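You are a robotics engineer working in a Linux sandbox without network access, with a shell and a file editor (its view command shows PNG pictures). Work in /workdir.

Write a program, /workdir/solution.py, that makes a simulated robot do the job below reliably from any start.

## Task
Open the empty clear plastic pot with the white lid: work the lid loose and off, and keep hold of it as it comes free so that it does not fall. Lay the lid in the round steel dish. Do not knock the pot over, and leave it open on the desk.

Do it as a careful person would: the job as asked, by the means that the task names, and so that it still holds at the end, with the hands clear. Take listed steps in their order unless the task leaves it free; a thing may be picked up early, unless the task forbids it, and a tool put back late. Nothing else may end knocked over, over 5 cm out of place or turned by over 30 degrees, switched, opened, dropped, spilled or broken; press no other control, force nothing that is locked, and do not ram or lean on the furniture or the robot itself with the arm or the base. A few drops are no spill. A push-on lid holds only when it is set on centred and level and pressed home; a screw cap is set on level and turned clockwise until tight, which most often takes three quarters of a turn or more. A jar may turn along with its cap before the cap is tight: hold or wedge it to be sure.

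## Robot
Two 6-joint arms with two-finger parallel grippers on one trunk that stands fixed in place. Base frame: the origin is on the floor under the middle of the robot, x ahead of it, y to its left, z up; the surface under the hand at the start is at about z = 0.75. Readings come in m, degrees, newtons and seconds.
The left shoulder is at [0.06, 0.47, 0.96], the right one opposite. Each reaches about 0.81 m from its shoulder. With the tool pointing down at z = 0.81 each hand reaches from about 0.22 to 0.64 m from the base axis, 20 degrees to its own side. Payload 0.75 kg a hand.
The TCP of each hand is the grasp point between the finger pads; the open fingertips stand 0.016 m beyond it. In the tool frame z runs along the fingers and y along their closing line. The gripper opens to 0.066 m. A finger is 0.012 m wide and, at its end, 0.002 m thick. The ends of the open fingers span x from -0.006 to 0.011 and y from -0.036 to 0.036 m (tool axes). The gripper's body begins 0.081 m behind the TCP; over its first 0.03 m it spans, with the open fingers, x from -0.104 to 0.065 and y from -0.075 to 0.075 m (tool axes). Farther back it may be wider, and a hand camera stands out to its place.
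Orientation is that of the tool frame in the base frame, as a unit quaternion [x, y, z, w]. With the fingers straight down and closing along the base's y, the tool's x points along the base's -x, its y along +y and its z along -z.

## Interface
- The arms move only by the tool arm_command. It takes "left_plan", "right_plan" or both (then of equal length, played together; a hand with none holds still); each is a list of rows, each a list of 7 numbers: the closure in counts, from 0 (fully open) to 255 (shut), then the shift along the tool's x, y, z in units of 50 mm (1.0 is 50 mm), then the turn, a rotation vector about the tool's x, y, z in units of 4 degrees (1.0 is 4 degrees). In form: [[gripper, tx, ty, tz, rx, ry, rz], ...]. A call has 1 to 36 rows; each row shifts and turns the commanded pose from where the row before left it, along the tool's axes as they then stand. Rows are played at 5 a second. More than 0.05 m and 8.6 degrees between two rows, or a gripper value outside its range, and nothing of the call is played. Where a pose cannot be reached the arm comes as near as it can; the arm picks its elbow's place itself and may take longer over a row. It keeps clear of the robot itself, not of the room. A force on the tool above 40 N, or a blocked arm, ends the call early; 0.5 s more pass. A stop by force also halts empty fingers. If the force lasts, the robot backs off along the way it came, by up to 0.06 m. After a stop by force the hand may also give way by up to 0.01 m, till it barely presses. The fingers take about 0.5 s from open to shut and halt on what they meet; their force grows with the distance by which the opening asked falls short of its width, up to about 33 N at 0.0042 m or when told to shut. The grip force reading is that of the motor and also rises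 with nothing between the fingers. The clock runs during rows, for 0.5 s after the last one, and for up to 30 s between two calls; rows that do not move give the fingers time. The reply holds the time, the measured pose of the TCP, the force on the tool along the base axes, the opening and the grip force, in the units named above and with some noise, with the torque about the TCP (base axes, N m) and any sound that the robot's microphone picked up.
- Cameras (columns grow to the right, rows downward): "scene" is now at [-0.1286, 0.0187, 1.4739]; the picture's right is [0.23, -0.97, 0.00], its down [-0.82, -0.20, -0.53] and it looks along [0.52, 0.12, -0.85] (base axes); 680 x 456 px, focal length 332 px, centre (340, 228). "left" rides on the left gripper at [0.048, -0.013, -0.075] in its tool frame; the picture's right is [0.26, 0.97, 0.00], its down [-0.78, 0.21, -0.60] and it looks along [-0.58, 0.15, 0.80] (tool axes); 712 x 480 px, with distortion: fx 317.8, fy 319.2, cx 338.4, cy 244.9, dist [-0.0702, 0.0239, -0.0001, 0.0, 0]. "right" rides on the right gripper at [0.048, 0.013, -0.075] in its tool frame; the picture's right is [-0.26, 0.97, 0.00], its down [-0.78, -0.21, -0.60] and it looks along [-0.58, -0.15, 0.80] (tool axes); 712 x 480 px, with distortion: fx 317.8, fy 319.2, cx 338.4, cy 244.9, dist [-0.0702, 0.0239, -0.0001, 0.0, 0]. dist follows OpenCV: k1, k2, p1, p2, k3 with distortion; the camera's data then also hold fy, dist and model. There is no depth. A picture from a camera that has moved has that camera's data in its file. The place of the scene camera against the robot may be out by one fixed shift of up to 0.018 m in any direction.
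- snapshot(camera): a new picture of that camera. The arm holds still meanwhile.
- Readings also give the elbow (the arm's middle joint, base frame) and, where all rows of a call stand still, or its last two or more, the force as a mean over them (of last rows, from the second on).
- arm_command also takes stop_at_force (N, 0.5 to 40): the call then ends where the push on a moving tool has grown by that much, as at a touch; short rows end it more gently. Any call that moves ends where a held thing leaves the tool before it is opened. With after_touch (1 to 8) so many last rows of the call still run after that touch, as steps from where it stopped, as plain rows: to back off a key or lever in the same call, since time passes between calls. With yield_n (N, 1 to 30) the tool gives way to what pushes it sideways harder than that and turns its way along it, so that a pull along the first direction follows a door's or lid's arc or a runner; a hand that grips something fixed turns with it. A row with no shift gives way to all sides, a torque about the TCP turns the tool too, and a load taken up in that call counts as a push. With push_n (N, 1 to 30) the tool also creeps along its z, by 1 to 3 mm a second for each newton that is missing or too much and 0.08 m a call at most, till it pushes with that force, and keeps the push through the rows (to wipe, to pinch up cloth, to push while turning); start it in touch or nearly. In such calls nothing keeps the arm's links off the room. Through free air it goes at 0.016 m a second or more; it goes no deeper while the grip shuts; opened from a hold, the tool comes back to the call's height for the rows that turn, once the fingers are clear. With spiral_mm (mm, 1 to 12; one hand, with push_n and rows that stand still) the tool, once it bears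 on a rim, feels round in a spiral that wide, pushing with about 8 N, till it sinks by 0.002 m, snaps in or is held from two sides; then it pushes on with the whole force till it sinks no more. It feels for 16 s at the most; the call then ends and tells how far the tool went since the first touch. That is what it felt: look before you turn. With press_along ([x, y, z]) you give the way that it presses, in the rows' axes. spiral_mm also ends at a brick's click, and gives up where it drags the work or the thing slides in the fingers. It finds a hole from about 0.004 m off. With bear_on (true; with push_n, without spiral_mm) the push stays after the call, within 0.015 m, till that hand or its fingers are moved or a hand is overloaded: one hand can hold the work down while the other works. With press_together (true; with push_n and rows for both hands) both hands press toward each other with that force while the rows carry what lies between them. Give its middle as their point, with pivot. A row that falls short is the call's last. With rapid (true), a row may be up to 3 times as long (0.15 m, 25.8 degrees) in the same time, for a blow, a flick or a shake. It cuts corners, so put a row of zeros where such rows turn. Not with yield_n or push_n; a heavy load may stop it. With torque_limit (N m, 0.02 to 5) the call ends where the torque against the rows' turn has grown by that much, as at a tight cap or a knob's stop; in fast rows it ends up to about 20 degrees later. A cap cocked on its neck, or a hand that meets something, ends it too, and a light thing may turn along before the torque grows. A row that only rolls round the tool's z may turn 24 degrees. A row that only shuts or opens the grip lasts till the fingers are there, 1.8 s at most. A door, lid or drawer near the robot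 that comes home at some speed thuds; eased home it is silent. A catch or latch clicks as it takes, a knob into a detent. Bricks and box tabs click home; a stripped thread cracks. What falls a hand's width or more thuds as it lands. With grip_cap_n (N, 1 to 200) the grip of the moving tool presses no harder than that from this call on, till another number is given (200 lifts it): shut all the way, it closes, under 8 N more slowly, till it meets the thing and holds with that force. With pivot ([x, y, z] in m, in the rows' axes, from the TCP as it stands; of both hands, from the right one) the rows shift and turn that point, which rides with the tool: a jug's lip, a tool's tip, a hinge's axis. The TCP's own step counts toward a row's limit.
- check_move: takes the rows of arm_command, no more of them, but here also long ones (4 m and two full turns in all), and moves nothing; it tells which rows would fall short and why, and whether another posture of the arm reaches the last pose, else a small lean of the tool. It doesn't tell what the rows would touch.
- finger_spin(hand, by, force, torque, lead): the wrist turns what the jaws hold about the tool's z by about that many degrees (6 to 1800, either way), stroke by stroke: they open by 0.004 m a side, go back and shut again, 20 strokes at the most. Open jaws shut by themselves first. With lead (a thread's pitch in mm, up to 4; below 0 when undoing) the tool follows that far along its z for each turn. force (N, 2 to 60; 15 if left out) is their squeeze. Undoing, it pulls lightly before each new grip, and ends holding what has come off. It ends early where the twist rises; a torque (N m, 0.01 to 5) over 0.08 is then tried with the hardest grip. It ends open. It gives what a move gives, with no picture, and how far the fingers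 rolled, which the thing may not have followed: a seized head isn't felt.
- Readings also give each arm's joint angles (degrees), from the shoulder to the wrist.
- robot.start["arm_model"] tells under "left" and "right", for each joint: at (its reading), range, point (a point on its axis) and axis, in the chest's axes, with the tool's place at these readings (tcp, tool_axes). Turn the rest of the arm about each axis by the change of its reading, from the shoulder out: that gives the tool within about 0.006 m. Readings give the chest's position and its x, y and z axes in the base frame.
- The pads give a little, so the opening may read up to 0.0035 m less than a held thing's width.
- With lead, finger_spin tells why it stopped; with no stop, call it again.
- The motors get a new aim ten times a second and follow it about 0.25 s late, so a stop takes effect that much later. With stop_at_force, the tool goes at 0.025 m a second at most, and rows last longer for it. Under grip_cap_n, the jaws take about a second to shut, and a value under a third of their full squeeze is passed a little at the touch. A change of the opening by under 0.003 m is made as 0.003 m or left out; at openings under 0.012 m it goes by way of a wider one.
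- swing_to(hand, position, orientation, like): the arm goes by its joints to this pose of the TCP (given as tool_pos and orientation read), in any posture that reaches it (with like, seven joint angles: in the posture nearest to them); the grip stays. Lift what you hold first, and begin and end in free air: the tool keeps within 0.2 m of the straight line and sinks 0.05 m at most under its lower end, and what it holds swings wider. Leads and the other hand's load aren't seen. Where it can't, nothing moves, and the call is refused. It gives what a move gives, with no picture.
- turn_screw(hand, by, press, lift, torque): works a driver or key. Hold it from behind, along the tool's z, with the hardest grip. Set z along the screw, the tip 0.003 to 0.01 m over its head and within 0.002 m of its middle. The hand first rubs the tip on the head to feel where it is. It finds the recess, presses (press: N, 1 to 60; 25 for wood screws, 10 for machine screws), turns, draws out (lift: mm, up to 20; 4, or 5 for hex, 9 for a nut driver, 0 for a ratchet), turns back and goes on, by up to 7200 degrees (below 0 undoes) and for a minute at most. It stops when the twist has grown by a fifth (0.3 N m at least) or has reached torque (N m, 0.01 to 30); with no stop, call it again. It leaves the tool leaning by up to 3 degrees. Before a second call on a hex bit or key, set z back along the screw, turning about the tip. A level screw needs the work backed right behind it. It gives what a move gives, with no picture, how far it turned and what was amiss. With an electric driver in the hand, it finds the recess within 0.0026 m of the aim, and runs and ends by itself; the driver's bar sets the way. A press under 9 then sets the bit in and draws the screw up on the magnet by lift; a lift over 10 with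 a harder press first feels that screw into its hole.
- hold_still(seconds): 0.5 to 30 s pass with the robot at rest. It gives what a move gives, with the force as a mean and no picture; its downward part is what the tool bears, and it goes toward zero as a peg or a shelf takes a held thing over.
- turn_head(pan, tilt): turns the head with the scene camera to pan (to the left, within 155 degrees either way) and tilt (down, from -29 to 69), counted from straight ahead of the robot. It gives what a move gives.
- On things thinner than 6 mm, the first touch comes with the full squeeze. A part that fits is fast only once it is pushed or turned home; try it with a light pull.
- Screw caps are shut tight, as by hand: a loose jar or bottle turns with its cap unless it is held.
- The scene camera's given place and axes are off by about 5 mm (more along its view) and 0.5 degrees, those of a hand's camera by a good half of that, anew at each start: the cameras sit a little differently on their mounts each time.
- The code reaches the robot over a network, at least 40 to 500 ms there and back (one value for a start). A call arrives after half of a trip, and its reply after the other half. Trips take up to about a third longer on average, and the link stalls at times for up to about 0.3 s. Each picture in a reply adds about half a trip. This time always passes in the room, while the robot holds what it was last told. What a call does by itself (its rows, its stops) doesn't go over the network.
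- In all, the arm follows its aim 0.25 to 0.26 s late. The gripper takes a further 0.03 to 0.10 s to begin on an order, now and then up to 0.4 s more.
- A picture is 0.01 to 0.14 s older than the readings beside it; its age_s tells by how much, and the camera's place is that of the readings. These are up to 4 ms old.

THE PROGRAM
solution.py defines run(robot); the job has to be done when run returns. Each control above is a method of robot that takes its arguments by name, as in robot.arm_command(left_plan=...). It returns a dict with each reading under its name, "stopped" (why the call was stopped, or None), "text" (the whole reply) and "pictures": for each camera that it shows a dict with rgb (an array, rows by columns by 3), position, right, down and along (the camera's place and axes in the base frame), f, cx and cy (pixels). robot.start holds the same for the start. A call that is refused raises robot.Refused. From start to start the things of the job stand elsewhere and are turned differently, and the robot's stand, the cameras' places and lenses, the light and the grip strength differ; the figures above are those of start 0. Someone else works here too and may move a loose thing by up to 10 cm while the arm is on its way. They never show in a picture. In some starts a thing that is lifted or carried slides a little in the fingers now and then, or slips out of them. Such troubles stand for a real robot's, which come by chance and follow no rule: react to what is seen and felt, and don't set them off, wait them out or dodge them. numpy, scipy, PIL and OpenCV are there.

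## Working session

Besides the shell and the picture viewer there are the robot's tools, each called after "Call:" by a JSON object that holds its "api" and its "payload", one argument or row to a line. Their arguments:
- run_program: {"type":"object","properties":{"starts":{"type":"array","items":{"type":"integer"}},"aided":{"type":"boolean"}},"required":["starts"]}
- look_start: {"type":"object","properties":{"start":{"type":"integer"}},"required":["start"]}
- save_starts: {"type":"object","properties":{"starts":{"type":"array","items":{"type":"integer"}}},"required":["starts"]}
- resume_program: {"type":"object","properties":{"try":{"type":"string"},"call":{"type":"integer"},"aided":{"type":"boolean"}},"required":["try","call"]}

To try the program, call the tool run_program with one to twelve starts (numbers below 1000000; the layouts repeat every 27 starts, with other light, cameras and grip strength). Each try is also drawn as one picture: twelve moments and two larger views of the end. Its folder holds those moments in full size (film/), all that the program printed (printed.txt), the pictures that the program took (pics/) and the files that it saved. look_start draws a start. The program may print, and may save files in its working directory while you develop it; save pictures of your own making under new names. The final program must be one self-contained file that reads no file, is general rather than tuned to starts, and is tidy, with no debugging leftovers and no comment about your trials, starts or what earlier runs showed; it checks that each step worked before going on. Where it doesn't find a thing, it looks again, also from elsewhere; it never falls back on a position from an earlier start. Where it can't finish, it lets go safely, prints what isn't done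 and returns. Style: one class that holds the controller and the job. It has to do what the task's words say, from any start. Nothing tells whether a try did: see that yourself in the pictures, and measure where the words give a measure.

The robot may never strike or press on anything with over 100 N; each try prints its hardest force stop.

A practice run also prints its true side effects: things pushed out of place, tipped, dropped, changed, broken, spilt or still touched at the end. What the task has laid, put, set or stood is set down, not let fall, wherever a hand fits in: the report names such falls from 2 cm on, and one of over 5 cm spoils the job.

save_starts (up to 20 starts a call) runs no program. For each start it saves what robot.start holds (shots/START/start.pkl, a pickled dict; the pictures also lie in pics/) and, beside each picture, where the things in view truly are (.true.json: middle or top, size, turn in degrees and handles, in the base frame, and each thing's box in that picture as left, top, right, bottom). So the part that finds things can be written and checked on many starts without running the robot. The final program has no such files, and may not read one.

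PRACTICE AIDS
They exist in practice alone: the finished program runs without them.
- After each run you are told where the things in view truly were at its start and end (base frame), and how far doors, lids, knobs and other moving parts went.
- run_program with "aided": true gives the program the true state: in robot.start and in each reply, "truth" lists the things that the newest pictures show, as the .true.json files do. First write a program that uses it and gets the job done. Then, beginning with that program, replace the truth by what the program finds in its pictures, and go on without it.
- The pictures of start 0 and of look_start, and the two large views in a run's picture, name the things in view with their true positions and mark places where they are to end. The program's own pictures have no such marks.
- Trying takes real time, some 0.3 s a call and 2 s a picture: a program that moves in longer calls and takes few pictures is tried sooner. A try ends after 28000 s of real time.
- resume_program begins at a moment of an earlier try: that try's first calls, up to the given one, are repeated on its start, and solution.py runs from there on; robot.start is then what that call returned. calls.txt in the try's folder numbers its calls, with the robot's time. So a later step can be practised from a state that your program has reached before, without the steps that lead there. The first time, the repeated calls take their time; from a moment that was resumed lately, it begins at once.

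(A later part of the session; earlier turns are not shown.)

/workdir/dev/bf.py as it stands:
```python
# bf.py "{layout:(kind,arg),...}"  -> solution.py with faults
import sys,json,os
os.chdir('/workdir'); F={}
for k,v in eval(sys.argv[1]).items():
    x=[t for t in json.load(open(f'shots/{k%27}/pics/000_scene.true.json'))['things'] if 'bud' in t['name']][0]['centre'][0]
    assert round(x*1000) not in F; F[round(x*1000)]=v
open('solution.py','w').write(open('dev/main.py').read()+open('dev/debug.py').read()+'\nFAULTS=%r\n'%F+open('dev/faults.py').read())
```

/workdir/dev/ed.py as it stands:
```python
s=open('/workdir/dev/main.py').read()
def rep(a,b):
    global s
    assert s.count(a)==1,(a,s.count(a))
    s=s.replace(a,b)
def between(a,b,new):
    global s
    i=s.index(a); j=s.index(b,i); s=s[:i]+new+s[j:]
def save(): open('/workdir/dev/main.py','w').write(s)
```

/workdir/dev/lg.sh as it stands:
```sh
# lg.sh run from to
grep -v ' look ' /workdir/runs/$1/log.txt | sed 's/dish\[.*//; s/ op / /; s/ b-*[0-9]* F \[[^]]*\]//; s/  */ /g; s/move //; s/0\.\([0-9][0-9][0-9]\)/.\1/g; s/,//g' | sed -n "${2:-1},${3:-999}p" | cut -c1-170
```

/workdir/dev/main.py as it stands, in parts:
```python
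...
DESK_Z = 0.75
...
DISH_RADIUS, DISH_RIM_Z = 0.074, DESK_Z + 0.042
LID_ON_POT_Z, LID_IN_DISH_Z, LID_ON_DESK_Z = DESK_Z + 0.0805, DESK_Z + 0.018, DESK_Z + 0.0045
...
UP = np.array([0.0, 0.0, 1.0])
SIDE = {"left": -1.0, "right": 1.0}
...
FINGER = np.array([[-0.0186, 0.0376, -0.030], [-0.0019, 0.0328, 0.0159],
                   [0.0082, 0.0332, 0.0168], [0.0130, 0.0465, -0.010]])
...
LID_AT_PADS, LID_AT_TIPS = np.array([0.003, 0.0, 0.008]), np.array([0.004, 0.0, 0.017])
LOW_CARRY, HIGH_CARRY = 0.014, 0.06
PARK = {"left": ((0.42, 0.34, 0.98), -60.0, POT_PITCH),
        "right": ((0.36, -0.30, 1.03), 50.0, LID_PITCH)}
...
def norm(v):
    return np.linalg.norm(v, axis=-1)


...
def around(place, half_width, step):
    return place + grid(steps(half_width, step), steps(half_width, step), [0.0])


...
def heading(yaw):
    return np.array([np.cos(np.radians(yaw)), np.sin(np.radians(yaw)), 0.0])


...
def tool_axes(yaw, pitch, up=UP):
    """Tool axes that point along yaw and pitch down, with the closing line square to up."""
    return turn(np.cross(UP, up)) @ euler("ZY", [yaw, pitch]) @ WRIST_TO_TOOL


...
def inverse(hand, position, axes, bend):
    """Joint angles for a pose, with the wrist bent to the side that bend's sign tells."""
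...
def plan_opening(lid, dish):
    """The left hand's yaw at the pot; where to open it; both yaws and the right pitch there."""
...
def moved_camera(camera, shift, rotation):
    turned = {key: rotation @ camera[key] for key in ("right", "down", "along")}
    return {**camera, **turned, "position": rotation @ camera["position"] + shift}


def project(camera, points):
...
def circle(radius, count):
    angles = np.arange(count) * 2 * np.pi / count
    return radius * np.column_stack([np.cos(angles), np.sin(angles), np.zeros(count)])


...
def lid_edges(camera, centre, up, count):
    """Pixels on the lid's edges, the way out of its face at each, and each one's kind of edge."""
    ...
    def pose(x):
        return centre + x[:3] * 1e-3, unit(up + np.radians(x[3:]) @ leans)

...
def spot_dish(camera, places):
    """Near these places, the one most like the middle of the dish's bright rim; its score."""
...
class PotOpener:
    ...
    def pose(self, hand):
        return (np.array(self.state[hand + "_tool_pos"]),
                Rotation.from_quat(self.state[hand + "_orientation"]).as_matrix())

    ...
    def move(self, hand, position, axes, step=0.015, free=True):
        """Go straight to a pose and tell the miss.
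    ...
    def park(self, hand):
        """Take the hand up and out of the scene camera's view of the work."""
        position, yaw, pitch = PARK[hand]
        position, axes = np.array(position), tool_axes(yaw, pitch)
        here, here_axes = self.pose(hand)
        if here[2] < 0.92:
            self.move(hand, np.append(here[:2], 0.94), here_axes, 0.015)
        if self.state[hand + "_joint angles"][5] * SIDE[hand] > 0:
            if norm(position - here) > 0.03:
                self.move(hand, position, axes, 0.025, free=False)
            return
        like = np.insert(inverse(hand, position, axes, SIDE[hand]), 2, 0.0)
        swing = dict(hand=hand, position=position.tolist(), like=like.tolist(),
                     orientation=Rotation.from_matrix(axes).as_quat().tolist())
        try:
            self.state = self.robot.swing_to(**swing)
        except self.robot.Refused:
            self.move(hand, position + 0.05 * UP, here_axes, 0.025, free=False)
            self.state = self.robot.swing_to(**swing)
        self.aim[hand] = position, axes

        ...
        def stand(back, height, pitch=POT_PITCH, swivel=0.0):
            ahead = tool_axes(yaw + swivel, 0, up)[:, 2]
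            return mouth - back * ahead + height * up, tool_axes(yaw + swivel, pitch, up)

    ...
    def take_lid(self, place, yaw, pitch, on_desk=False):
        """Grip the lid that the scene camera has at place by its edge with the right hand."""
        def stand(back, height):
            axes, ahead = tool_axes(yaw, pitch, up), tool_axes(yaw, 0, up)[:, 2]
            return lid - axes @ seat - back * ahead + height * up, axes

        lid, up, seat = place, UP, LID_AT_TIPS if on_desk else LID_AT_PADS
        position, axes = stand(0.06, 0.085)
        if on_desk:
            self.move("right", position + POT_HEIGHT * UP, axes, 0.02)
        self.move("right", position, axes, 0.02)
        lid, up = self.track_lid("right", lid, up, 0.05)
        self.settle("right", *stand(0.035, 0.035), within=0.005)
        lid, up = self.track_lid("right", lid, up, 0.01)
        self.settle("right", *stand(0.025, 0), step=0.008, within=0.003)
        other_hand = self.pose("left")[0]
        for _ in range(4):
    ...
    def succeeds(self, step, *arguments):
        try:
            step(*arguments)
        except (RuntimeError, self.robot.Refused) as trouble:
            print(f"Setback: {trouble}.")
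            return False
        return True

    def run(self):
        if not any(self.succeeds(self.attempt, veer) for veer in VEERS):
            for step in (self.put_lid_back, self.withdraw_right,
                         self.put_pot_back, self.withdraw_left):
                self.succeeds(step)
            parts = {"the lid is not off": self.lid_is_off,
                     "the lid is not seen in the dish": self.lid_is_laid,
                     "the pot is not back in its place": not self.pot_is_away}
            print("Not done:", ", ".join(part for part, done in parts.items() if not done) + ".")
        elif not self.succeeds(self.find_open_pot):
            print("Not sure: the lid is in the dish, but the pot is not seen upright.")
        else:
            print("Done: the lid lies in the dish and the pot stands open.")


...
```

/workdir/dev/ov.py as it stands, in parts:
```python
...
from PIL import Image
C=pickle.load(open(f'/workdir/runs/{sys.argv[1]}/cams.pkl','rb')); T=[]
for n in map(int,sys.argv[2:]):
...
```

```bash
cd /workdir && grep -n -A14 'plan' runs/023_start151108/log.txt | cut -c1-160 | sed -n 16,50p; sh dev/lg.sh 023_start151108 28 48; cat > dev/ov2.py <<'E'
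# ov2.py RUN call... -> /tmp/ov.png
import sys,pickle,numpy as np,cv2
exec(open('/workdir/dev/main.py').read())
C=pickle.load(open(f'/workdir/runs/{sys.argv[1]}/cams.pkl','rb'))
ims=[]
for n in map(int,sys.argv[2:]):
    c=C[n]; im=c['rgb'].copy()
    for g,up,r in c.get('fit',[]):
        for p in lid_edges(c,g,up,24)[0]: cv2.circle(im,tuple(int(round(v)) for v in p),1,(0,120,255),-1)
        for p in lid_edges(c,r[0],r[1],24)[0]: cv2.circle(im,tuple(int(round(v)) for v in p),1,(255,0,0),-1)
        cv2.putText(im,'%d %.2f'%(n,r[2]),(5,20),0,0.6,(255,255,0),1)
    ims.append(im)
while len(ims)%2: ims.append(ims[0]*0)
cv2.imwrite('/tmp/ov.png',np.vstack([np.hstack(ims[i:i+2]) for i in range(0,len(ims),2)])[...,::-1])
E
grep -n 'look right' runs/023_start151108/log.txt
```

```text
--
33:    plan -63.73462581261517 [0.3954 0.0859 0.8305] -85.0 85.0 58.0
34-#21 29.2 move left [0.4482 0.2034 0.8207] miss [ 0.   0.4 -1.4] lag [-0.14  2.25 -0.17] b-56 F [  9.  -2. -15.] op 0.0516 0.0661 
35-#22 33.0 move left [0.3882 0.0833 0.8223] miss [0.  0.3 0.2] lag [-0.18  0.11  0.67] b-54 F [-9.  8.  8.] op 0.0516 0.0661 
36-#23 34.9 move left [0.3889 0.0828 0.8091] miss [ 0.7 -0.2  1. ] lag [-0.19 -0.03  0.59] b-55 F [-8.  6. 10.] op 0.0516 0.0661 
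37-#24 36.3 move left [0.3895 0.0808 0.809 ] miss [ 1.3 -2.2  4.9] lag [-0.01 -0.37  0.52] b-55 F [-10.   6.  13.] op 0.0516 0.0661 
38-#25 look scene 
39-    spot_lid [0.397  0.0861 0.8305] 0.67
40-#26 41.3 move right [0.3928 0.0244 0.9268] miss [ 1.2 -0.2  2.9] lag [-0.09 -0.73  0.83] b49 F [-14. -16.  -2.] op 0.0516 0.0661 
41-#27 look right [-2.4 -2.2  5.6]
42-    fit [0.3755 0.0685 0.8186] up [-1.2 -4.7] share 0.54 in tool [ 21.6  22.7 113.9]
43-#28 look right [-2.4 -2.2  5.6]
44-    fit [0.3757 0.068  0.8191] up [-1.5 -4.4] share 0.53 in tool [ 21.7  22.5 113.2]
45-#29 45.6 move right [0.3697 0.0265 0.8572] miss [-1.7 -2.  -1.6] lag [-0.11 -0.71 -0.43] b34 F [3. 2. 6.] op 0.0516 0.0661 
46-#30 look right [-2.4 -2.2  5.6]
47-    fit [0.3701 0.0793 0.8223] up [-1.5  2.6] share 0.86 in tool [-22.    4.3  59.2]
#26 41.3 right [.3928 .0244 .9268] miss [ 1.2 -0.2 2.9] lag [-0.09 -0.73 0.83] .0516 .0661 
 fit [.3755 .0685 .8186] up [-1.2 -4.7] share 0.54 in tool [ 21.6 22.7 113.9]
 fit [.3757 .068 .8191] up [-1.5 -4.4] share 0.53 in tool [ 21.7 22.5 113.2]
#29 45.6 right [.3697 .0265 .8572] miss [-1.7 -2. -1.6] lag [-0.11 -0.71 -0.43] .0516 .0661 
 fit [.3701 .0793 .8223] up [-1.5 2.6] share 0.86 in tool [-22. 4.3 59.2]
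#31 48.3 right [.3706 .0566 .8347] miss [3.1 3.5 2.9] lag [-0.2 -0.56 0.29] .0516 .0661 
#32 49.6 right [.3682 .0536 .8329] miss [0.7 0.5 1.1] lag [-0.3 2.16 -1.01] .0516 .0661 
 fit [.3756 .078 .823 ] up [-1.5 3.1] share 0.80 in tool [-16.8 -5. 21. ]
#34 52.5 right [.3782 .0736 .8331] miss [ 2.9 -3.2 1.7] lag [-0.68 -0.93 0.63] .0516 .0661 
 fit [.3806 .0791 .8241] up [-1.7 3.3] share 0.65 in tool [-0.6 -1.6 10.7]
#36 54.4 GRIP right 255 [.3803 .0736 .8329] .0606 19.7 
#37 SOUND ['pop']
#37 56.0 right [.378 .073 .8367] miss [-2.1 -0.9 -2.2] lag [-0.59 2.2 -0.79] .0516 .0606 
#38 57.7 right [.382 .0768 .8427] miss [ 2.1 2.5 -2.2] lag [ 0.24 -0.4 0.21] .0516 .0606 
#39 59.3 right [.3719 .0749 .8503] miss [-7.9 0.3 -0.6] lag [-0.19 1.83 -0.47] .0516 .0606 
#40 60.6 right [.374 .0779 .863 ] miss [2.1 3. 6.1] lag [-0.17 1.84 0.38] .0516 .0606 
#41 61.8 right [.3703 .0734 .8487] miss [-1.6 -1.5 -8.2] lag [-0.13 -0.14 -1.18] .0516 .0606 
#42 63.1 right [.3694 .0719 .8522] miss [-2.5 -3. -4.7] lag [-0.09 1.83 -0.47] .0516 .0606 
#43 64.3 right [.3715 .0758 .8579] miss [-0.4 0.9 1. ] lag [-0.05 1.86 0.15] .0516 .0606 
#44 69.0 right [ .3695 -.1158 .8629] miss [1.9 0.6 6. ] lag [ 0.14 1.17 -0.6 ] .0516 .0606 
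#45 70.2 right [ .3689 -.1152 .862 ] miss [1.3 1.2 5.1] lag [ 0.05 -0.71 -0.56] .0516 .0606 
41:#27 look right [-2.4 -2.2  5.6]
43:#28 look right [-2.4 -2.2  5.6]
46:#30 look right [-2.4 -2.2  5.6]
50:#33 look right [-2.4 -2.2  5.6]
53:#35 look right [-2.4 -2.2  5.6]
```

```bash
cd /workdir && python3 dev/ov2.py 023_start151108 27 30 33 35
```

```text
(no output)
```

View /tmp/ov.png

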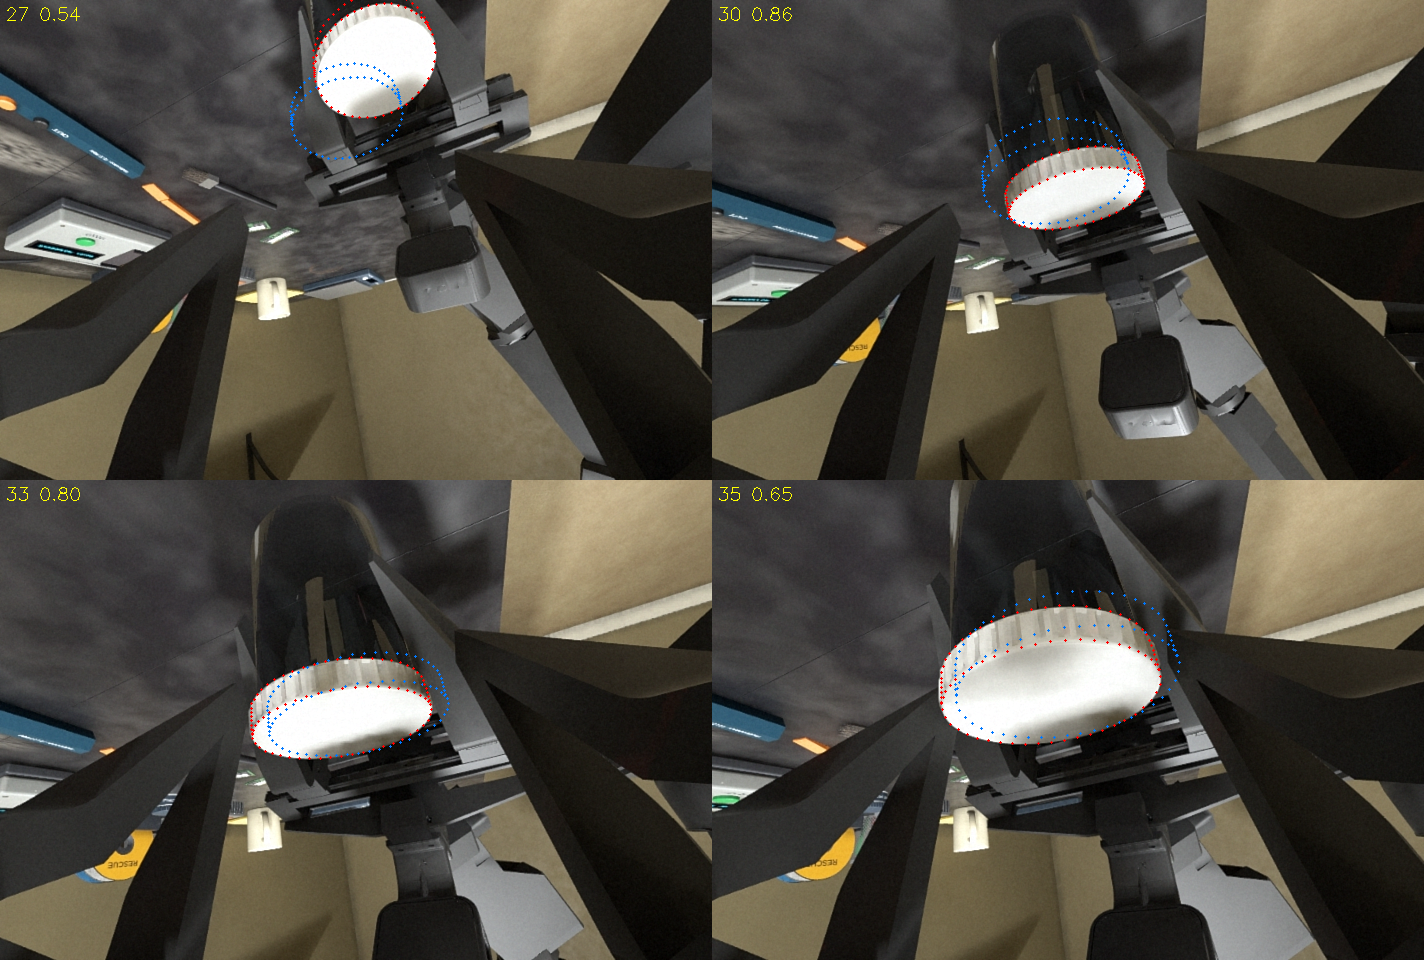

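```bash
cd /workdir && cat > dev/edge.py <<'E'
import sys,pickle,glob,numpy as np
exec(open('/workdir/dev/main.py').read())
np.set_printoptions(precision=0,suppress=True,linewidth=200)
R={}
for f in sorted(sum([glob.glob('/workdir/runs/%s*/cams.pkl'%a) for a in sys.argv[1:]],[])):
    C=pickle.load(open(f,'rb')); seen={}
    for n,c in sorted(C.items()):
        if 'fit' not in c: continue
        key=c['name']; L=seen.setdefault(key,[])
        if L and norm(L[-1]-c['position'])<0.004: continue
        L.append(c['position']); k=(key,len(L))
        g,up,r=c['fit'][-1]
        P=lid_edges(c,r[0],r[1],24)[0]; G=project(c,g)
        p,A=c['pose']
        F=[project(c,p+(FINGER*[1,s,1])@A.T) for s in (1,-1)]
        d=min(-cv2.pointPolygonTest(f.astype(np.float32),tuple(map(float,q)),True) for f in F for q in P)
        R.setdefault(k,[]).append([*G,*project(c,r[0]),P[:,1].min(),d,*((r[0]-g)*1000)])
for k,v in sorted(R.items()):
    v=np.array(v); print(k,len(v),'guess u v, found u v, top, finger gap, dxyz'); print('  min',v.min(0),'\n  mean',v.mean(0),'\n  max',v.max(0),'\n  sd',v.std(0))
E
python3 dev/edge.py 022 023 018 019 020; ls runs | cut -c1-3 | uniq -c | tail -12
```

```text
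('left', 1) 27 guess u v, found u v, top, finger gap, dxyz
  min [337. 102. 284.  71.  30.  33. -40. -20. -17.] 
  mean [343. 115. 326. 109.  75.  58. -11.  -4.  -1.] 
  max [346. 127. 391. 147. 119.  86.  32.  11.  17.] 
  sd [ 3.  5. 27. 18. 21. 13. 20.  8.  8.]
('left', 2) 27 guess u v, found u v, top, finger gap, dxyz
  min [335.  98. 332.  91.  50.  40.  -4. -10.  -8.] 
  mean [346. 111. 345. 113.  77.  62.   0.  -2.   1.] 
  max [361. 122. 371. 131.  95.  80.   8.   8.   6.] 
  sd [ 6.  6. 10. 11. 13. 10.  3.  4.  3.]
('left', 3) 27 guess u v, found u v, top, finger gap, dxyz
  min [297. 268. 284. 264. 239.  24. -11. -12.   0.] 
  mean [306. 282. 303. 289. 262.  47.   2.  -6.   6.] 
  max [318. 292. 322. 304. 276.  63.   9.   4.  10.] 
  sd [4. 5. 9. 9. 9. 8. 4. 4. 3.]
('left', 4) 27 guess u v, found u v, top, finger gap, dxyz
  min [300. 291. 294. 293. 259.  36.  -4. -10.  -3.] 
  mean [310. 304. 308. 311. 277.  49.   2.  -4.   6.] 
  max [317. 316. 320. 328. 294.  64.   6.   3.  11.] 
  sd [5. 6. 6. 8. 8. 7. 3. 3. 4.]
('right', 1) 27 guess u v, found u v, top, finger gap, dxyz
  min [330.  88. 331.  64.  -7.  24. -27. -18. -12.] 
  mean [342. 112. 359. 105.  49.  44. -10.  -1.   1.] 
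  max [352. 122. 392. 138.  87.  77.   5.  13.  13.] 
  sd [ 5. 10. 15. 20. 24. 16.  8.  8.  6.]
('right', 2) 27 guess u v, found u v, top, finger gap, dxyz
  min [330. 156. 328. 159.  98.   7.  -6.  -4.  -2.] 
  mean [340. 172. 342. 173. 113.  26.  -1.   1.   1.] 
  max [351. 189. 362. 194. 146.  38.   4.  11.   6.] 
  sd [ 4.  8.  8.  8. 11.  7.  3.  3.  2.]
('right', 3) 27 guess u v, found u v, top, finger gap, dxyz
  min [337. 223. 333. 223. 157.   4.  -3.  -2.  -1.] 
  mean [349. 234. 349. 234. 176.  12.   0.   0.  -0.] 
  max [357. 243. 366. 243. 189.  21.   6.   2.   1.] 
  sd [5. 5. 7. 5. 8. 4. 2. 1. 0.]
('right', 4) 27 guess u v, found u v, top, finger gap, dxyz
  min [321. 186. 322. 186.  81. -21.  -1.  -1.  -1.] 
  mean [335. 202. 334. 203. 113. -14.   1.   0.   0.] 
  max [353. 214. 347. 215. 144.  -6.   5.   3.   1.] 
  sd [ 7.  6.  7.  7. 15.  4.  1.  1.  1.]
      6 012
      6 013
      5 014
     12 015
      4 016
      5 017
      3 018
      1 019
      1 020
      4 021
     12 022
     12 023
```

```bash
cd /workdir && python3 - <<'E'
import pickle,numpy as np
exec(open('dev/main.py').read())
np.set_printoptions(precision=0,suppress=True)
C=pickle.load(open('runs/023_start159218/cams.pkl','rb'))
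c=[c for n,c in sorted(C.items()) if c['name']=='right'][0]
p,A=c['pose']; m=moved_camera(c,-A.T@p,A.T)
F=[project(m,FINGER*[1,s,1]) for s in (1,-1)]
for pitch in (58,50,42,70,80):
  for back,h in ((.06,.085),(.075,.085),(.08,.08),(.085,.085),(.035,.035)):
    ax=tool_axes(0,pitch); pos=-ax@LID_AT_PADS-back*heading(0)+h*UP
    cam=moved_camera(m,pos,ax); P=lid_edges(cam,np.zeros(3),UP,24)[0]
    d=min(-cv2.pointPolygonTest(f.astype(np.float32),tuple(map(float,q)),True) for f in F for q in P)
    print(pitch,back,h,project(cam,np.zeros(3)),'top %.0f gap %.0f'%(P[:,1].min(),d))
E
grep -h ' plan ' runs/02[23]*/log.txt | awk '{print $NF}' | sort | uniq -c
```

```text
58 0.06 0.085 [337. 128.] top 77 gap 48
58 0.075 0.085 [342. 144.] top 100 gap 41
58 0.08 0.08 [345. 155.] top 113 gap 37
58 0.085 0.085 [345. 153.] top 113 gap 38
58 0.035 0.035 [339. 176.] top 117 gap 22
50 0.06 0.085 [330. 102.] top 51 gap 66
50 0.075 0.085 [335. 118.] top 73 gap 57
50 0.08 0.08 [338. 130.] top 87 gap 49
50 0.085 0.085 [339. 127.] top 86 gap 52
50 0.035 0.035 [335. 161.] top 105 gap 25
42 0.06 0.085 [323.  76.] top 22 gap 89
42 0.075 0.085 [328.  91.] top 45 gap 78
42 0.08 0.08 [332. 104.] top 61 gap 69
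42 0.085 0.085 [332. 100.] top 58 gap 72
42 0.035 0.035 [331. 146.] top 93 gap 31
70 0.06 0.085 [346. 164.] top 115 gap 34
70 0.075 0.085 [351. 181.] top 137 gap 33
70 0.08 0.08 [353. 192.] top 149 gap 32
70 0.085 0.085 [354. 191.] top 150 gap 33
70 0.035 0.035 [344. 198.] top 136 gap 20
80 0.06 0.085 [353. 193.] top 145 gap 30
80 0.075 0.085 [358. 211.] top 167 gap 31
80 0.08 0.08 [360. 221.] top 178 gap 33
80 0.085 0.085 [361. 222.] top 180 gap 34
80 0.035 0.035 [348. 217.] top 152 gap 21
      6 50.0
     42 58.0
```

```bash
cd /workdir && python3 - <<'E'
import json,numpy as np
exec(open('dev/main.py').read())
np.set_printoptions(precision=3,suppress=True)
rng=np.random.default_rng(0); out=[]
for l in range(27):
    T=json.load(open(f'shots/{l}/pics/000_scene.true.json'))['things']
    try:
        pot=np.array([t for t in T if t['name']=='bud pot lid' or 'bud' in t['name']][0]['centre']); dish=np.array([t for t in T if 'dish' in t['name']][0].get('centre') or [t for t in T if 'steel' in t['name']][0]['centre'])
    except Exception as e: print(l,e); continue
    pot[2]=LID_ON_POT_Z; dish[2]=DISH_RIM_Z
    for k in range(4):
        a=rng.uniform(0,360); p=pot+(k>0)*rng.uniform(.04,.1)*heading(a)
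        if norm((p-dish)[:2])<.11: continue
        _,spot,ly,ry,pitch=plan_opening(p,dish); ax=tool_axes(ry,pitch)
        b=lambda back,h: inverse('right',spot-ax@LID_AT_PADS-back*heading(ry)+h*UP,ax,1)[4]
        out.append((k>0,pitch,b(.06,.085),b(.085/np.tan(np.radians(pitch-10)),.085),b(.035,.035),b(.025,0),b(0,0)))
out=np.array(out)
for k in (0,1):
  for p in (58,50,42):
    o=out[(out[:,0]==k)&(out[:,1]==p)]
    if len(o): print(k,p,len(o),o[:,2:].min(0))
E
```

```text
0 58 23 [42.761 40.696 39.282 36.482 41.389]
0 50 4 [37.134 33.857 33.68  31.138 34.975]
1 58 70 [37.826 36.441 33.077 29.657 32.965]
1 50 9 [31.08  26.019 27.995 25.45  30.557]
1 42 1 [26.852 23.065 24.025 22.021 25.442]
```

```bash
cd /workdir && cp dev/main.py dev/main_v5.py && python3 - <<'E'
exec(open('dev/ed.py').read())
rep('''        position, axes = stand(0.06, 0.085)
''','''        position, axes = stand(0.085 / np.tan(np.radians(pitch - 10)), 0.085)
''')
save()
E
cat > dev/dishm.py <<'E'
import sys,pickle,glob,numpy as np
from multiprocessing import Pool
exec(open('/workdir/dev/main.py').read())
def one(f):
    C=pickle.load(open(f,'rb')); o=[]
    for n,c in sorted(C.items()):
        for mean,_,r in c.get('dish',[]):
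            if norm(mean-r[0])<0.012 and c['pose_right'][0][2]<0.86:
                P=around(mean,0.12,0.004)
                t=spot_dish(c,P); fl=spot_dish(c,P[norm(P-t[0])>0.016])
                o.append('%s #%d true %.2f off %.1f false %.2f at %.0f'%(f.split('/')[3],n,t[1],norm(t[0]-mean)*1000,fl[1],norm(fl[0]-t[0])*1000))
    return o
with Pool(4) as p:
    for o in p.map(one,sorted(sum([glob.glob('/workdir/runs/%s*/cams.pkl'%a) for a in sys.argv[1:]],[]))):
        for l in o: print(l)
E
python3 dev/dishm.py 015 016 022 023 | sort -k4 -n | head -14
```

```text
022_start867073 #44 true 0.35 off 1.0 false 0.21 at 64
015_start653159 #47 true 0.37 off 1.4 false 0.21 at 22
023_start430551 #43 true 0.38 off 2.0 false 0.17 at 21
023_start842415 #44 true 0.40 off 0.0 false 0.27 at 63
015_start777820 #47 true 0.41 off 1.0 false 0.22 at 20
022_start423454 #36 true 0.41 off 2.0 false 0.22 at 69
022_start718635 #37 true 0.42 off 1.0 false 0.22 at 28
022_start744905 #44 true 0.42 off 0.0 false 0.23 at 21
023_start443049 #44 true 0.43 off 0.0 false 0.23 at 21
015_start988230 #43 true 0.44 off 0.0 false 0.25 at 62
016_start267853 #39 true 0.44 off 1.0 false 0.21 at 69
023_start471115 #43 true 0.44 off 1.4 false 0.21 at 25
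015_start555787 #43 true 0.45 off 0.0 false 0.21 at 60
015_start967127 #42 true 0.45 off 0.0 false 0.23 at 19
```

```bash
cd /workdir && python3 - <<'E'
exec(open('dev/ed.py').read())
rep('''                     "the pot is not back in its place": not self.pot_is_away}
''','''                     "the pot is not back in its place": not self.pot_is_away,
                     "a hand is not clear": all(self.pose(hand)[0][2] > CLEAR_Z for hand in SIDE)}
''')
rep('''        if here[2] < 0.92:
            self.move(hand, np.append(here[:2], 0.94), here_axes, 0.015)
''','''        if here[2] < CLEAR_Z:
            self.move(hand, np.append(here[:2], CLEAR_Z + 0.02), here_axes)
''')
rep('''LOW_CARRY, HIGH_CARRY = 0.014, 0.06
''','''LOW_CARRY, HIGH_CARRY, CLEAR_Z = 0.014, 0.06, DESK_Z + 0.17
''')
rep('except (RuntimeError, self.robot.Refused) as trouble','except (RuntimeError, ValueError, self.robot.Refused) as trouble')
save()
E
cat dev/faults.py; grep -h FAULT runs/01[0-4]*/printed.txt runs/00[89]*/printed.txt | head -20; grep -l 'fetch' runs/*/log.txt
```

```text
# ======== fault injection (practice only)
_run0 = run
def run(robot):
    key = [t for t in robot.start['truth'] if 'bud' in t['name']][0]['centre'][0]
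    kind, arg = FAULTS[round(key*1000)]; print('FAULT', kind, arg); done = []
    cmd0, find0, back0 = PotOpener.command, PotOpener.find, PotOpener.put_pot_back
    def command(s, h, poses, **o):
        far = norm((poses[-1][0] - s.aim[h][0])[:2]) > 0.04
        hit = {'lid': h == 'right' and s.lid_is_off and far, 'pop': h == 'right' and s.popped,
               'pot': h == 'left' and far, 'pot2': h == 'left' and far and s.lid_is_off}.get(kind)
        if hit and s.holds(h) and not done:
            done.append(1); k = [i for i, p in enumerate(poses) if norm((p[0] - s.aim[h][0])[:2]) >= arg][0]
            cmd0(s, h, poses[:k+1])
            s.state = s.robot.arm_command(**{h + '_plan': [[0, 0, 0, 0, 0, 0, 0]]*2})
            s.closure[h] = 0; p, R = s.aim[h]
            cmd0(s, h, [(p - R[:, 2]*(.055 if h == 'left' else .03), R)]*2); s.closure[h] = 255; cmd0(s, h, [s.aim[h]]*3)
            raise RuntimeError('injected loss')
        return cmd0(s, h, poses, **o)
    def find(s, thing, places):
        r = find0(s, thing, places)
        if kind == 'mvpot' and thing == 'lid' and not done or kind == 'mvdish' and thing == 'dish' and len(done) < 2:
            done.append(1); return r + arg
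        return r
    def put_pot_back(s):
        if kind == 'stay': s.pot_home = s.pose('left')
        back0(s)
    track0 = PotOpener.track_lid
    def track_lid(s, h, g, u, d):
        l, u = track0(s, h, g, u, d)
        if kind == 'deep' and h == 'left' and d < .03 and not done:
            done.append(1); l = l + arg * heading(bearing(s.pose(h)[1][:, 2]))
        return l, u
    PotOpener.track_lid = track_lid
    PotOpener.command, PotOpener.find, PotOpener.put_pot_back = command, find, put_pot_back
    _run0(robot)
FAULT lid 0.09
FAULT lid 0.1
FAULT pop 0
FAULT pot 0.06
FAULT stay 0
runs/014_start14/log.txt
```

```bash
cd /workdir && cat runs/014_start14/printed.txt; python3 dev/bf.py "{14:('lid',0.09), 595806:('lid',0.07), 430551:('lid',0.06), 842415:('pop',0)}"
```

```text
FAULT lid 0.09
Setback: injected loss.
Done: the lid lies in the dish and the pot stands open.
```

Call:
{"api": "run_program", "payload": {
  "starts": [14,595806,430551,842415],
  "aided": true
}}

```text
start 14: the program ran to its end; ended at 192 s after 114 calls; force stops 0; side effects: none; picture: runs/024_start14/film.png
truly, at the start (base frame, m): cotton bud pot middle [0.513, 0.148, 0.791], turned 91.0 degrees; dish top [0.479, -0.152, 0.764], turned 160.0 degrees; bud pot lid middle [0.513, 0.148, 0.831], turned 91.0 degrees; steel parts dish middle [0.479, -0.152, 0.771], turned 160.0 degrees; dust brush middle [0.642, 0.186, 0.755], turned -79.0 degrees; screwdriver bit middle [0.657, -0.077, 0.759], turned to 0.0 degrees (shut 0.0, open 360.0); tighten key middle [0.665, -0.024, 0.77], slid to -0.0 (shut 0.0, open 0.002); unscrew key middle [0.669, -0.003, 0.77], slid to -0.0 (shut 0.0, open 0.002); electric screwdriver middle [0.671, 0.009, 0.759],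 turned -99.0 degrees; spare memory module middle [0.705, 0.29, 0.752], turned -109.0 degrees; returned memory module middle [0.685, 0.355, 0.752], turned -76.0 degrees
truly, at the end (base frame, m): cotton bud pot middle [0.515, 0.146, 0.791], turned 89.0 degrees; dish top [0.479, -0.152, 0.764], turned 160.0 degrees; steel parts dish middle [0.479, -0.152, 0.771], turned 160.0 degrees; returned memory module middle [0.685, 0.355, 0.752], turned -76.0 degrees; dust brush middle [0.642, 0.186, 0.755], turned -79.0 degrees; spare memory module middle [0.705, 0.29, 0.752], turned -109.0 degrees; upper memory module middle [0.485, -0.619, 0.846], turned -95.0 degrees; bud pot lid middle [0.461, -0.044, 0.754], turned 63.0 degrees; lower memory module middle [0.484, -0.629, 0.843], turned -95.0 degrees; power supply middle [0.603, -0.504, 0.775], turned -137.0 degrees; paste spreader middle [0.725, 0.17, 0.754], turned -106.0 degrees; mainboard middle [0.516, -0.65, 0.801], turned -95.0 degrees
truly, parts that move: screwdriver bit turns from 0 (shut) to 360 (open) degrees: 0 at the start, 0 to 0 on the way, 0 at the end; tighten key slides from 0 (shut) to 2 (open) mm: -0 at the start, -0 to -0 on the way, -0 at the end; unscrew key slides from 0 (shut) to 2 (open) mm: -0 at the start, -0 to -0 on the way, -0 at the end; short flex cable turns from -60 (shut) to 60 (open) degrees: -0 at the start, -0 to -0 on the way, -0 at the end; aerial lead turns from -60 (shut) to 60 (open) degrees: -0.1 at the start, -0.1 to -0.1 on the way, -0.1 at the end; upper front memory clip turns from 0 (shut) to 10 (open) degrees: 0 at the start, 0 to 0 on the way, 0 at the end; lower front memory clip turns from 0 (shut) to 10 (open) degrees: 0 at the start, 0 to 0 on the way, 0 at the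 end; brass cooler screw turns from 0 (shut) to 1080 (open) degrees: 0 at the start, 0 to 0 on the way, 0 at the end
FAULT lid 0.09
Setback: injected loss.
Setback: the right hand does not see the lid where it was.
Setback: the right hand does not see the lid where it was.
Setback: the right hand does not see the lid where it was.
Setback: the right hand does not see the lid where it was.
Setback: the right hand does not see the lid where it was.
Not done: the lid is not seen in the dish.

start 595806: the program ran to its end; ended at 179 s after 94 calls; force stops 0; side effects: none; picture: runs/024_start595806/film.png
truly, at the start (base frame, m): cotton bud pot middle [0.344, 0.205, 0.791], turned -58.0 degrees; dish top [0.403, -0.141, 0.764], turned -171.0 degrees; bud pot lid middle [0.344, 0.205, 0.831], turned -58.0 degrees; steel parts dish middle [0.403, -0.141, 0.771], turned -171.0 degrees; dust brush middle [0.592, 0.236, 0.755], turned -79.0 degrees; screwdriver bit middle [0.607, -0.027, 0.759], turned to 0.0 degrees (shut 0.0, open 360.0); tighten key middle [0.615, 0.026, 0.77], slid to -0.0 (shut 0.0, open 0.002); returned memory module middle [0.635, 0.405, 0.752], turned -76.0 degrees; spare memory module middle [0.655, 0.34, 0.752], turned -109.0 degrees; unscrew key middle [0.619, 0.047, 0.77], slid to -0.0 (shut 0.0, open 0.002); red solid state drive middle [0.65, -0.115, 0.753], turned 104.0 degrees; electric screwdriver middle [0.621, 0.059, 0.759], turned -99.0 degrees; paste spreader middle [0.675, 0.22, 0.754], turned -106.0 degrees
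truly, at the end (base frame, m): cotton bud pot middle [0.347, 0.201, 0.791], turned -59.0 degrees; dish top [0.403, -0.141, 0.764], turned -171.0 degrees; dust brush middle [0.592, 0.236, 0.755], turned -79.0 degrees; bud pot lid middle [0.398, -0.136, 0.768], turned -58.0 degrees; steel parts dish middle [0.403, -0.141, 0.771], turned -171.0 degrees; returned memory module middle [0.635, 0.405, 0.752], turned -76.0 degrees; spare memory module middle [0.655, 0.34, 0.752], turned -109.0 degrees; upper memory module middle [0.435, -0.569, 0.846], turned -95.0 degrees; lower memory module middle [0.434, -0.579, 0.843], turned -95.0 degrees; paste spreader middle [0.675, 0.22, 0.754], turned -106.0 degrees; power supply middle [0.553, -0.454, 0.775], turned -137.0 degrees; mainboard middle [0.466, -0.6, 0.801], turned -95.0 degrees; electric screwdriver middle [0.621, 0.059, 0.759], turned -99.0 degrees; unscrew key middle [0.619, 0.047, 0.77], slid to -0.0 (shut 0.0, open 0.002); tighten key middle [0.615, 0.026, 0.77], slid to -0.0 (shut 0.0, open 0.002); menu key middle [0.687, -0.29, 0.77], slid to -0.0 (shut 0.0, open 0.003)
truly, parts that move: screwdriver bit turns from 0 (shut) to 360 (open) degrees: 0 at the start, 0 to 0 on the way, 0 at the end; tighten key slides from 0 (shut) to 2 (open) mm: -0 at the start, -0 to -0 on the way, -0 at the end; unscrew key slides from 0 (shut) to 2 (open) mm: -0 at the start, -0 to -0 on the way, -0 at the end; short flex cable turns from -60 (shut) to 60 (open) degrees: -0 at the start, -0 to -0 on the way, -0 at the end; aerial lead turns from -60 (shut) to 60 (open) degrees: -0.1 at the start, -0.1 to -0.1 on the way, -0.1 at the end; upper rear memory clip turns from 0 (shut) to 10 (open) degrees: 0 at the start, 0 to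 0 on the way, 0 at the end; wide flex cable turns from -60 (shut) to 60 (open) degrees: 0 at the start, 0 to 0 on the way, 0 at the end; menu key slides from 0 (shut) to 3 (open) mm: -0 at the start, -0 to -0 on the way, -0 at the end
FAULT lid 0.07
Setback: injected loss.
Done: the lid lies in the dish and the pot stands open.

start 430551: the program ran to its end; ended at 285 s after 157 calls; force stops 0; side effects: none; picture: runs/024_start430551/film.png
truly, at the start (base frame, m): cotton bud pot middle [0.521, 0.23, 0.791], turned -113.0 degrees; dish top [0.539, -0.044, 0.764], turned 102.0 degrees; bud pot lid middle [0.521, 0.23, 0.831], turned -113.0 degrees; steel parts dish middle [0.539, -0.044, 0.771], turned 102.0 degrees; screwdriver bit middle [0.657, 0.023, 0.759], turned to 0.0 degrees (shut 0.0, open 360.0); tighten key middle [0.665, 0.076, 0.77], slid to -0.0 (shut 0.0, open 0.002); unscrew key middle [0.669, 0.097, 0.77], slid to -0.0 (shut 0.0, open 0.002); red solid state drive middle [0.7, -0.065, 0.753], turned 104.0 degrees; dust brush middle [0.642, 0.286, 0.755], turned -79.0 degrees; electric screwdriver middle [0.671, 0.109, 0.759], turned -99.0 degrees
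truly, at the end (base frame, m): cotton bud pot middle [0.529, 0.23, 0.791], turned -113.0 degrees; dish top [0.539, -0.044, 0.764], turned 102.0 degrees; short flex cable middle [0.471, -0.478, 0.84], turned to -0.0 degrees (shut -60.0, open 60.0); upper memory module middle [0.485, -0.519, 0.846], turned -95.0 degrees; dust brush middle [0.642, 0.286, 0.755], turned -79.0 degrees; returned memory module middle [0.685, 0.455, 0.752], turned -76.0 degrees; spare memory module middle [0.705, 0.39, 0.752], turned -109.0 degrees; wide flex cable middle [0.444, -0.608, 0.843], turned to 0.0 degrees (shut -60.0, open 60.0); mainboard middle [0.516, -0.55, 0.801], turned -95.0 degrees; power supply middle [0.603, -0.404, 0.775], turned -137.0 degrees; bud pot lid middle [0.462, 0.026, 0.754], turned -138.0 degrees; paste spreader middle [0.725, 0.27, 0.754], turned -106.0 degrees; electric screwdriver middle [0.671, 0.109, 0.759], turned -99.0 degrees; unscrew key middle [0.669, 0.097, 0.77], slid to -0.0 (shut 0.0, open 0.002); steel parts dish middle [0.539, -0.044, 0.771], turned 102.0 degrees; tighten key middle [0.665, 0.076, 0.77], slid to -0.0 (shut 0.0, open 0.002)
truly, parts that move: screwdriver bit turns from 0 (shut) to 360 (open) degrees: 0 at the start, 0 to 0 on the way, 0 at the end; tighten key slides from 0 (shut) to 2 (open) mm: -0 at the start, -0 to -0 on the way, -0 at the end; unscrew key slides from 0 (shut) to 2 (open) mm: -0 at the start, -0 to -0 on the way, -0 at the end; test key slides from 0 (shut) to 2 (open) mm: -0 at the start, -0 to -0 on the way, -0 at the end; short flex cable turns from -60 (shut) to 60 (open) degrees: -0 at the start, -0 to -0 on the way, -0 at the end; wide flex cable turns from -60 (shut) to 60 (open) degrees: 0 at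 the start, 0 to 0 on the way, 0 at the end; control key slides from 0 (shut) to 3 (open) mm: -0 at the start, -0 to -0 on the way, -0 at the end; menu key slides from 0 (shut) to 3 (open) mm: -0 at the start, -0 to -0 on the way, -0 at the end
FAULT lid 0.06
Setback: injected loss.
Setback: the dish is not to be seen as it should be.
Setback: the dish is not to be seen as it should be.
Setback: the dish is not to be seen as it should be.
Setback: the dish is not to be seen as it should be.
Setback: the dish is not to be seen as it should be.
Not done: the lid is not seen in the dish.

start 842415: the program ran to its end; ended at 187 s after 119 calls; force stops 0; side effects: none; picture: runs/024_start842415/film.png
truly, at the start (base frame, m): cotton bud pot middle [0.416, 0.133, 0.791], turned -1.0 degrees; dish top [0.409, -0.114, 0.764], turned 90.0 degrees; bud pot lid middle [0.416, 0.133, 0.831], turned -1.0 degrees; steel parts dish middle [0.409, -0.114, 0.771], turned 90.0 degrees; screwdriver bit middle [0.657, -0.077, 0.759], turned to 0.0 degrees (shut 0.0, open 360.0); tighten key middle [0.665, -0.024, 0.77], slid to -0.0 (shut 0.0, open 0.002); unscrew key middle [0.669, -0.003, 0.77], slid to -0.0 (shut 0.0, open 0.002); dust brush middle [0.642, 0.186, 0.755], turned -79.0 degrees; electric screwdriver middle [0.671, 0.009, 0.759], turned -99.0 degrees; red solid state drive middle [0.7, -0.165, 0.753], turned 104.0 degrees
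truly, at the end (base frame, m): cotton bud pot middle [0.421, 0.133, 0.791], turned -2.0 degrees; dish top [0.409, -0.114, 0.764], turned 90.0 degrees; bud pot lid middle [0.403, -0.111, 0.768], turned -17.0 degrees; steel parts dish middle [0.409, -0.114, 0.771], turned 90.0 degrees; returned memory module middle [0.685, 0.355, 0.752], turned -76.0 degrees; dust brush middle [0.642, 0.186, 0.755], turned -79.0 degrees; spare memory module middle [0.705, 0.29, 0.752], turned -109.0 degrees; upper memory module middle [0.485, -0.619, 0.846], turned -95.0 degrees; lower memory module middle [0.484, -0.629, 0.843], turned -95.0 degrees; paste spreader middle [0.725, 0.17, 0.754], turned -106.0 degrees; power supply middle [0.603, -0.504, 0.775], turned -137.0 degrees; mainboard middle [0.516, -0.65, 0.801], turned -95.0 degrees
truly, parts that move: screwdriver bit turns from 0 (shut) to 360 (open) degrees: 0 at the start, 0 to 0 on the way, 0 at the end; tighten key slides from 0 (shut) to 2 (open) mm: -0 at the start, -0 to -0 on the way, -0 at the end; unscrew key slides from 0 (shut) to 2 (open) mm: -0 at the start, -0 to -0 on the way, -0 at the end; short flex cable turns from -60 (shut) to 60 (open) degrees: -0 at the start, -0 to -0 on the way, -0 at the end; aerial lead turns from -60 (shut) to 60 (open) degrees: -0.1 at the start, -0.1 to -0.1 on the way, -0.1 at the end; upper front memory clip turns from 0 (shut) to 10 (open) degrees: 0 at the start, 0 to 0 on the way, 0 at the end; lower front memory clip turns from 0 (shut) to 10 (open) degrees: 0 at the start, 0 to 0 on the way, 0 at the end; brass cooler screw turns from 0 (shut) to 1080 (open) degrees: 0 at the start, 0 to 0 on the way, 0 at the end
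FAULT pop 0
Setback: injected loss.
Done: the lid lies in the dish and the pot stands open.
```

```bash
cd /workdir && grep -n -A8 'fetch' runs/024_start14/log.txt | cut -c1-150 | head -12; echo; grep -n 'spot_dish\|TROUBLE\|GRIP\|fetch\|fit' runs/024_start430551/log.txt | cut -c1-110 | sed -n 12,45p; n=$(grep -A4 fetch runs/024_start14/log.txt | grep 'look right' | head -1 | cut -d' ' -f1 | tr -d '#'); python3 dev/ov2.py 024_start14 $n $((n+1))
```

```text
82:    fetch 95.98155555827316 74.0
83-#63 107.1 move right [ 0.4735 -0.0953  0.9379] miss [ 3.3 -3.1 -1. ] lag [-0.36 -0.5   0.32] b75 F [-20. -15.  -5.] op 0.066 0.066 pot[0.515, 0.146
84-#64 109.3 move right [ 0.468  -0.092   0.8581] miss [-2.2  0.2  1.2] lag [-0.13 -0.59 -0.54] b64 F [4. 3. 5.] op 0.066 0.066 pot[0.515, 0.146, 0.79
85-#65 look right [ 2.   0.8 -2.4]
86-    fit [ 0.4583 -0.039   0.7608] up [-1.2  4.6] share 0.45 in tool [-25.7   3.3 108.2]
87-#66 look right [ 2.   0.8 -2.4]
88-    fit [ 0.4585 -0.039   0.7605] up [-0.4  3.7] share 0.45 in tool [-25.6   3.1 108.5]
89-TROUBLE the right hand does not see the lid where it was
90-#67 113.7 move right [ 0.4677 -0.0906  0.9399] miss [-0.3  1.4 -0.1] lag [-0.06  1.73  0.54] b76 F [-3. -1. -9.] op 0.066 0.066 pot[0.515, 0.146, 0
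--
100:    fetch 95.98155555827316 74.0
101-#73 123.6 move right [ 0.4744 -0.0947  0.9391] miss [ 4.2 -2.5  0.2] lag [-0.24 -0.55  0.32] b76 F [-18. -16.  -5.] op 0.066 0.066 pot[0.515, 0.14

54:#36 63.9 GRIP right 255 [0.4213, 0.0603, 0.8396] 0.0603 19.1 pot[0.418, 0.067, 0.791] t0 lid[0.418, 0.067, 
60:TROUBLE injected loss
61:#46 83.0 GRIP right 0 [0.4674, -0.0029, 0.894] 0.066 0.0 pot[0.418, 0.066, 0.791] t0 lid[0.459, 0.022, 0.75
69:#55 104.8 GRIP left 0 [0.5296, 0.2284, 0.7874] 0.0657 0.1 pot[0.529, 0.23, 0.791] t0 lid[0.459, 0.022, 0.75
76:    spot_dish [ 0.547 -0.053  0.792] 0.50
81:    fetch -0.18691745905945822 44.0
85:    fit [ 0.4695 -0.0073  0.7504] up [0.8 2.2] share 0.83 in tool [-20.3 -13.4 169.4]
88:    fit [ 0.4703 -0.0005  0.7512] up [1.1 2. ] share 0.71 in tool [ 4.5  4.  67.4]
91:    fit [0.4717 0.0014 0.752 ] up [1.1 2.3] share 0.66 in tool [-14.2   2.   35.4]
94:    fit [0.4725 0.0024 0.7516] up [1.  1.9] share 0.62 in tool [ 3.3 -1.6 17.3]
98:#76 142.7 GRIP right 255 [0.4652, 0.0044, 0.7655] 0.0607 17.7 pot[0.529, 0.23, 0.791] t0 lid[0.46, 0.023, 0
103:    spot_dish [0.67  0.028 0.792] 0.15
106:    spot_dish [ 0.256 -0.122  0.792] 0.26
108:    spot_dish [ 0.258 -0.106  0.792] 0.26
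110:    spot_dish [ 0.257 -0.137  0.792] 0.25
112:    spot_dish [ 0.629 -0.247  0.792] 0.26
114:    spot_dish [0.717 0.157 0.792] 0.26
115:TROUBLE the dish is not to be seen as it should be
120:    spot_dish [0.67  0.07  0.792] 0.13
123:    spot_dish [ 0.257 -0.123  0.792] 0.25
125:    spot_dish [ 0.632 -0.276  0.792] 0.27
127:    spot_dish [ 0.463 -0.255  0.792] 0.25
129:    spot_dish [ 0.256 -0.124  0.792] 0.25
131:    spot_dish [ 0.71  -0.151  0.792] 0.25
132:TROUBLE the dish is not to be seen as it should be
138:    spot_dish [ 0.622 -0.107  0.792] 0.14
141:    spot_dish [ 0.257 -0.123  0.792] 0.25
143:    spot_dish [ 0.258 -0.106  0.792] 0.26
145:    spot_dish [ 0.462 -0.254  0.792] 0.25
147:    spot_dish [ 0.256 -0.125  0.792] 0.25
149:    spot_dish [ 0.542 -0.063  0.792] 0.27
150:TROUBLE the dish is not to be seen as it should be
155:    spot_dish [ 0.621 -0.109  0.792] 0.13
158:    spot_dish [ 0.629 -0.249  0.792] 0.26
```

View /tmp/ov.png

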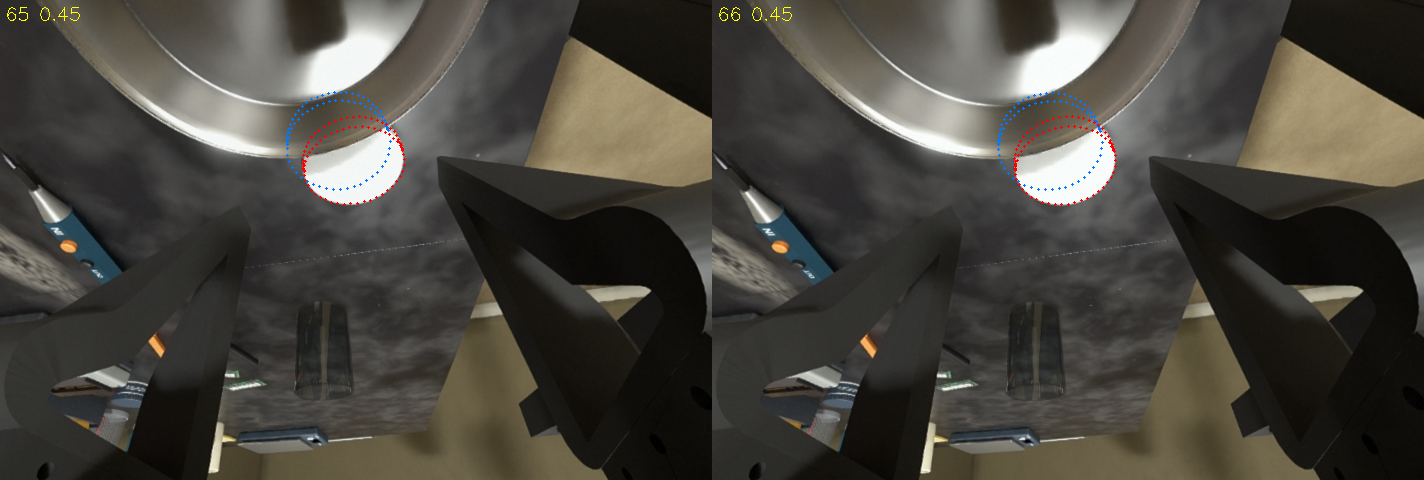

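```bash
cd /workdir && sed -n 98,106p runs/024_start430551/log.txt | cut -c1-120; python3 - <<'E'
import pickle,numpy as np,cv2
C=pickle.load(open('runs/024_start430551/cams.pkl','rb'))
ns=[n for n in sorted(C) if n>76][:2]; print(ns)
cv2.imwrite('/tmp/o.png',np.hstack([cv2.resize(C[n]['rgb'][130:330,250:550],None,fx=2,fy=2) for n in ns])[...,::-1])
E
```

```text
#76 142.7 GRIP right 255 [0.4652, 0.0044, 0.7655] 0.0607 17.7 pot[0.529, 0.23, 0.791] t0 lid[0.46, 0.023, 0.755] t0 dish
#77 145.7 move right [0.4656 0.0043 0.8649] miss [ 0.4 -0.1 -0.6] lag [-0.03  2.01  0.19] b56 F [-0. -2. -9.] op 0.0657 
#78 148.8 move right [ 0.5394 -0.0627  0.8672] miss [-0.3 -0.6  1.7] lag [ 0.12  1.73 -0.25] b48 F [15. 19. -6.] op 0.06
#79 150.9 move right [ 0.5405 -0.0614  0.8318] miss [0.8 0.7 3.8] lag [ 0.08 -0.67 -0.72] b45 F [1. 2. 5.] op 0.0657 0.0
#80 look scene 
    spot_dish [0.67  0.028 0.792] 0.15
#81 154.5 move right [ 0.4702 -0.0583  0.8855] miss [0.4 1.5 0. ] lag [ 0.    1.88 -0.78] b49 F [12. 18. -7.] op 0.0657 
#82 look scene 
    spot_dish [ 0.256 -0.122  0.792] 0.26
[80, 82]
```

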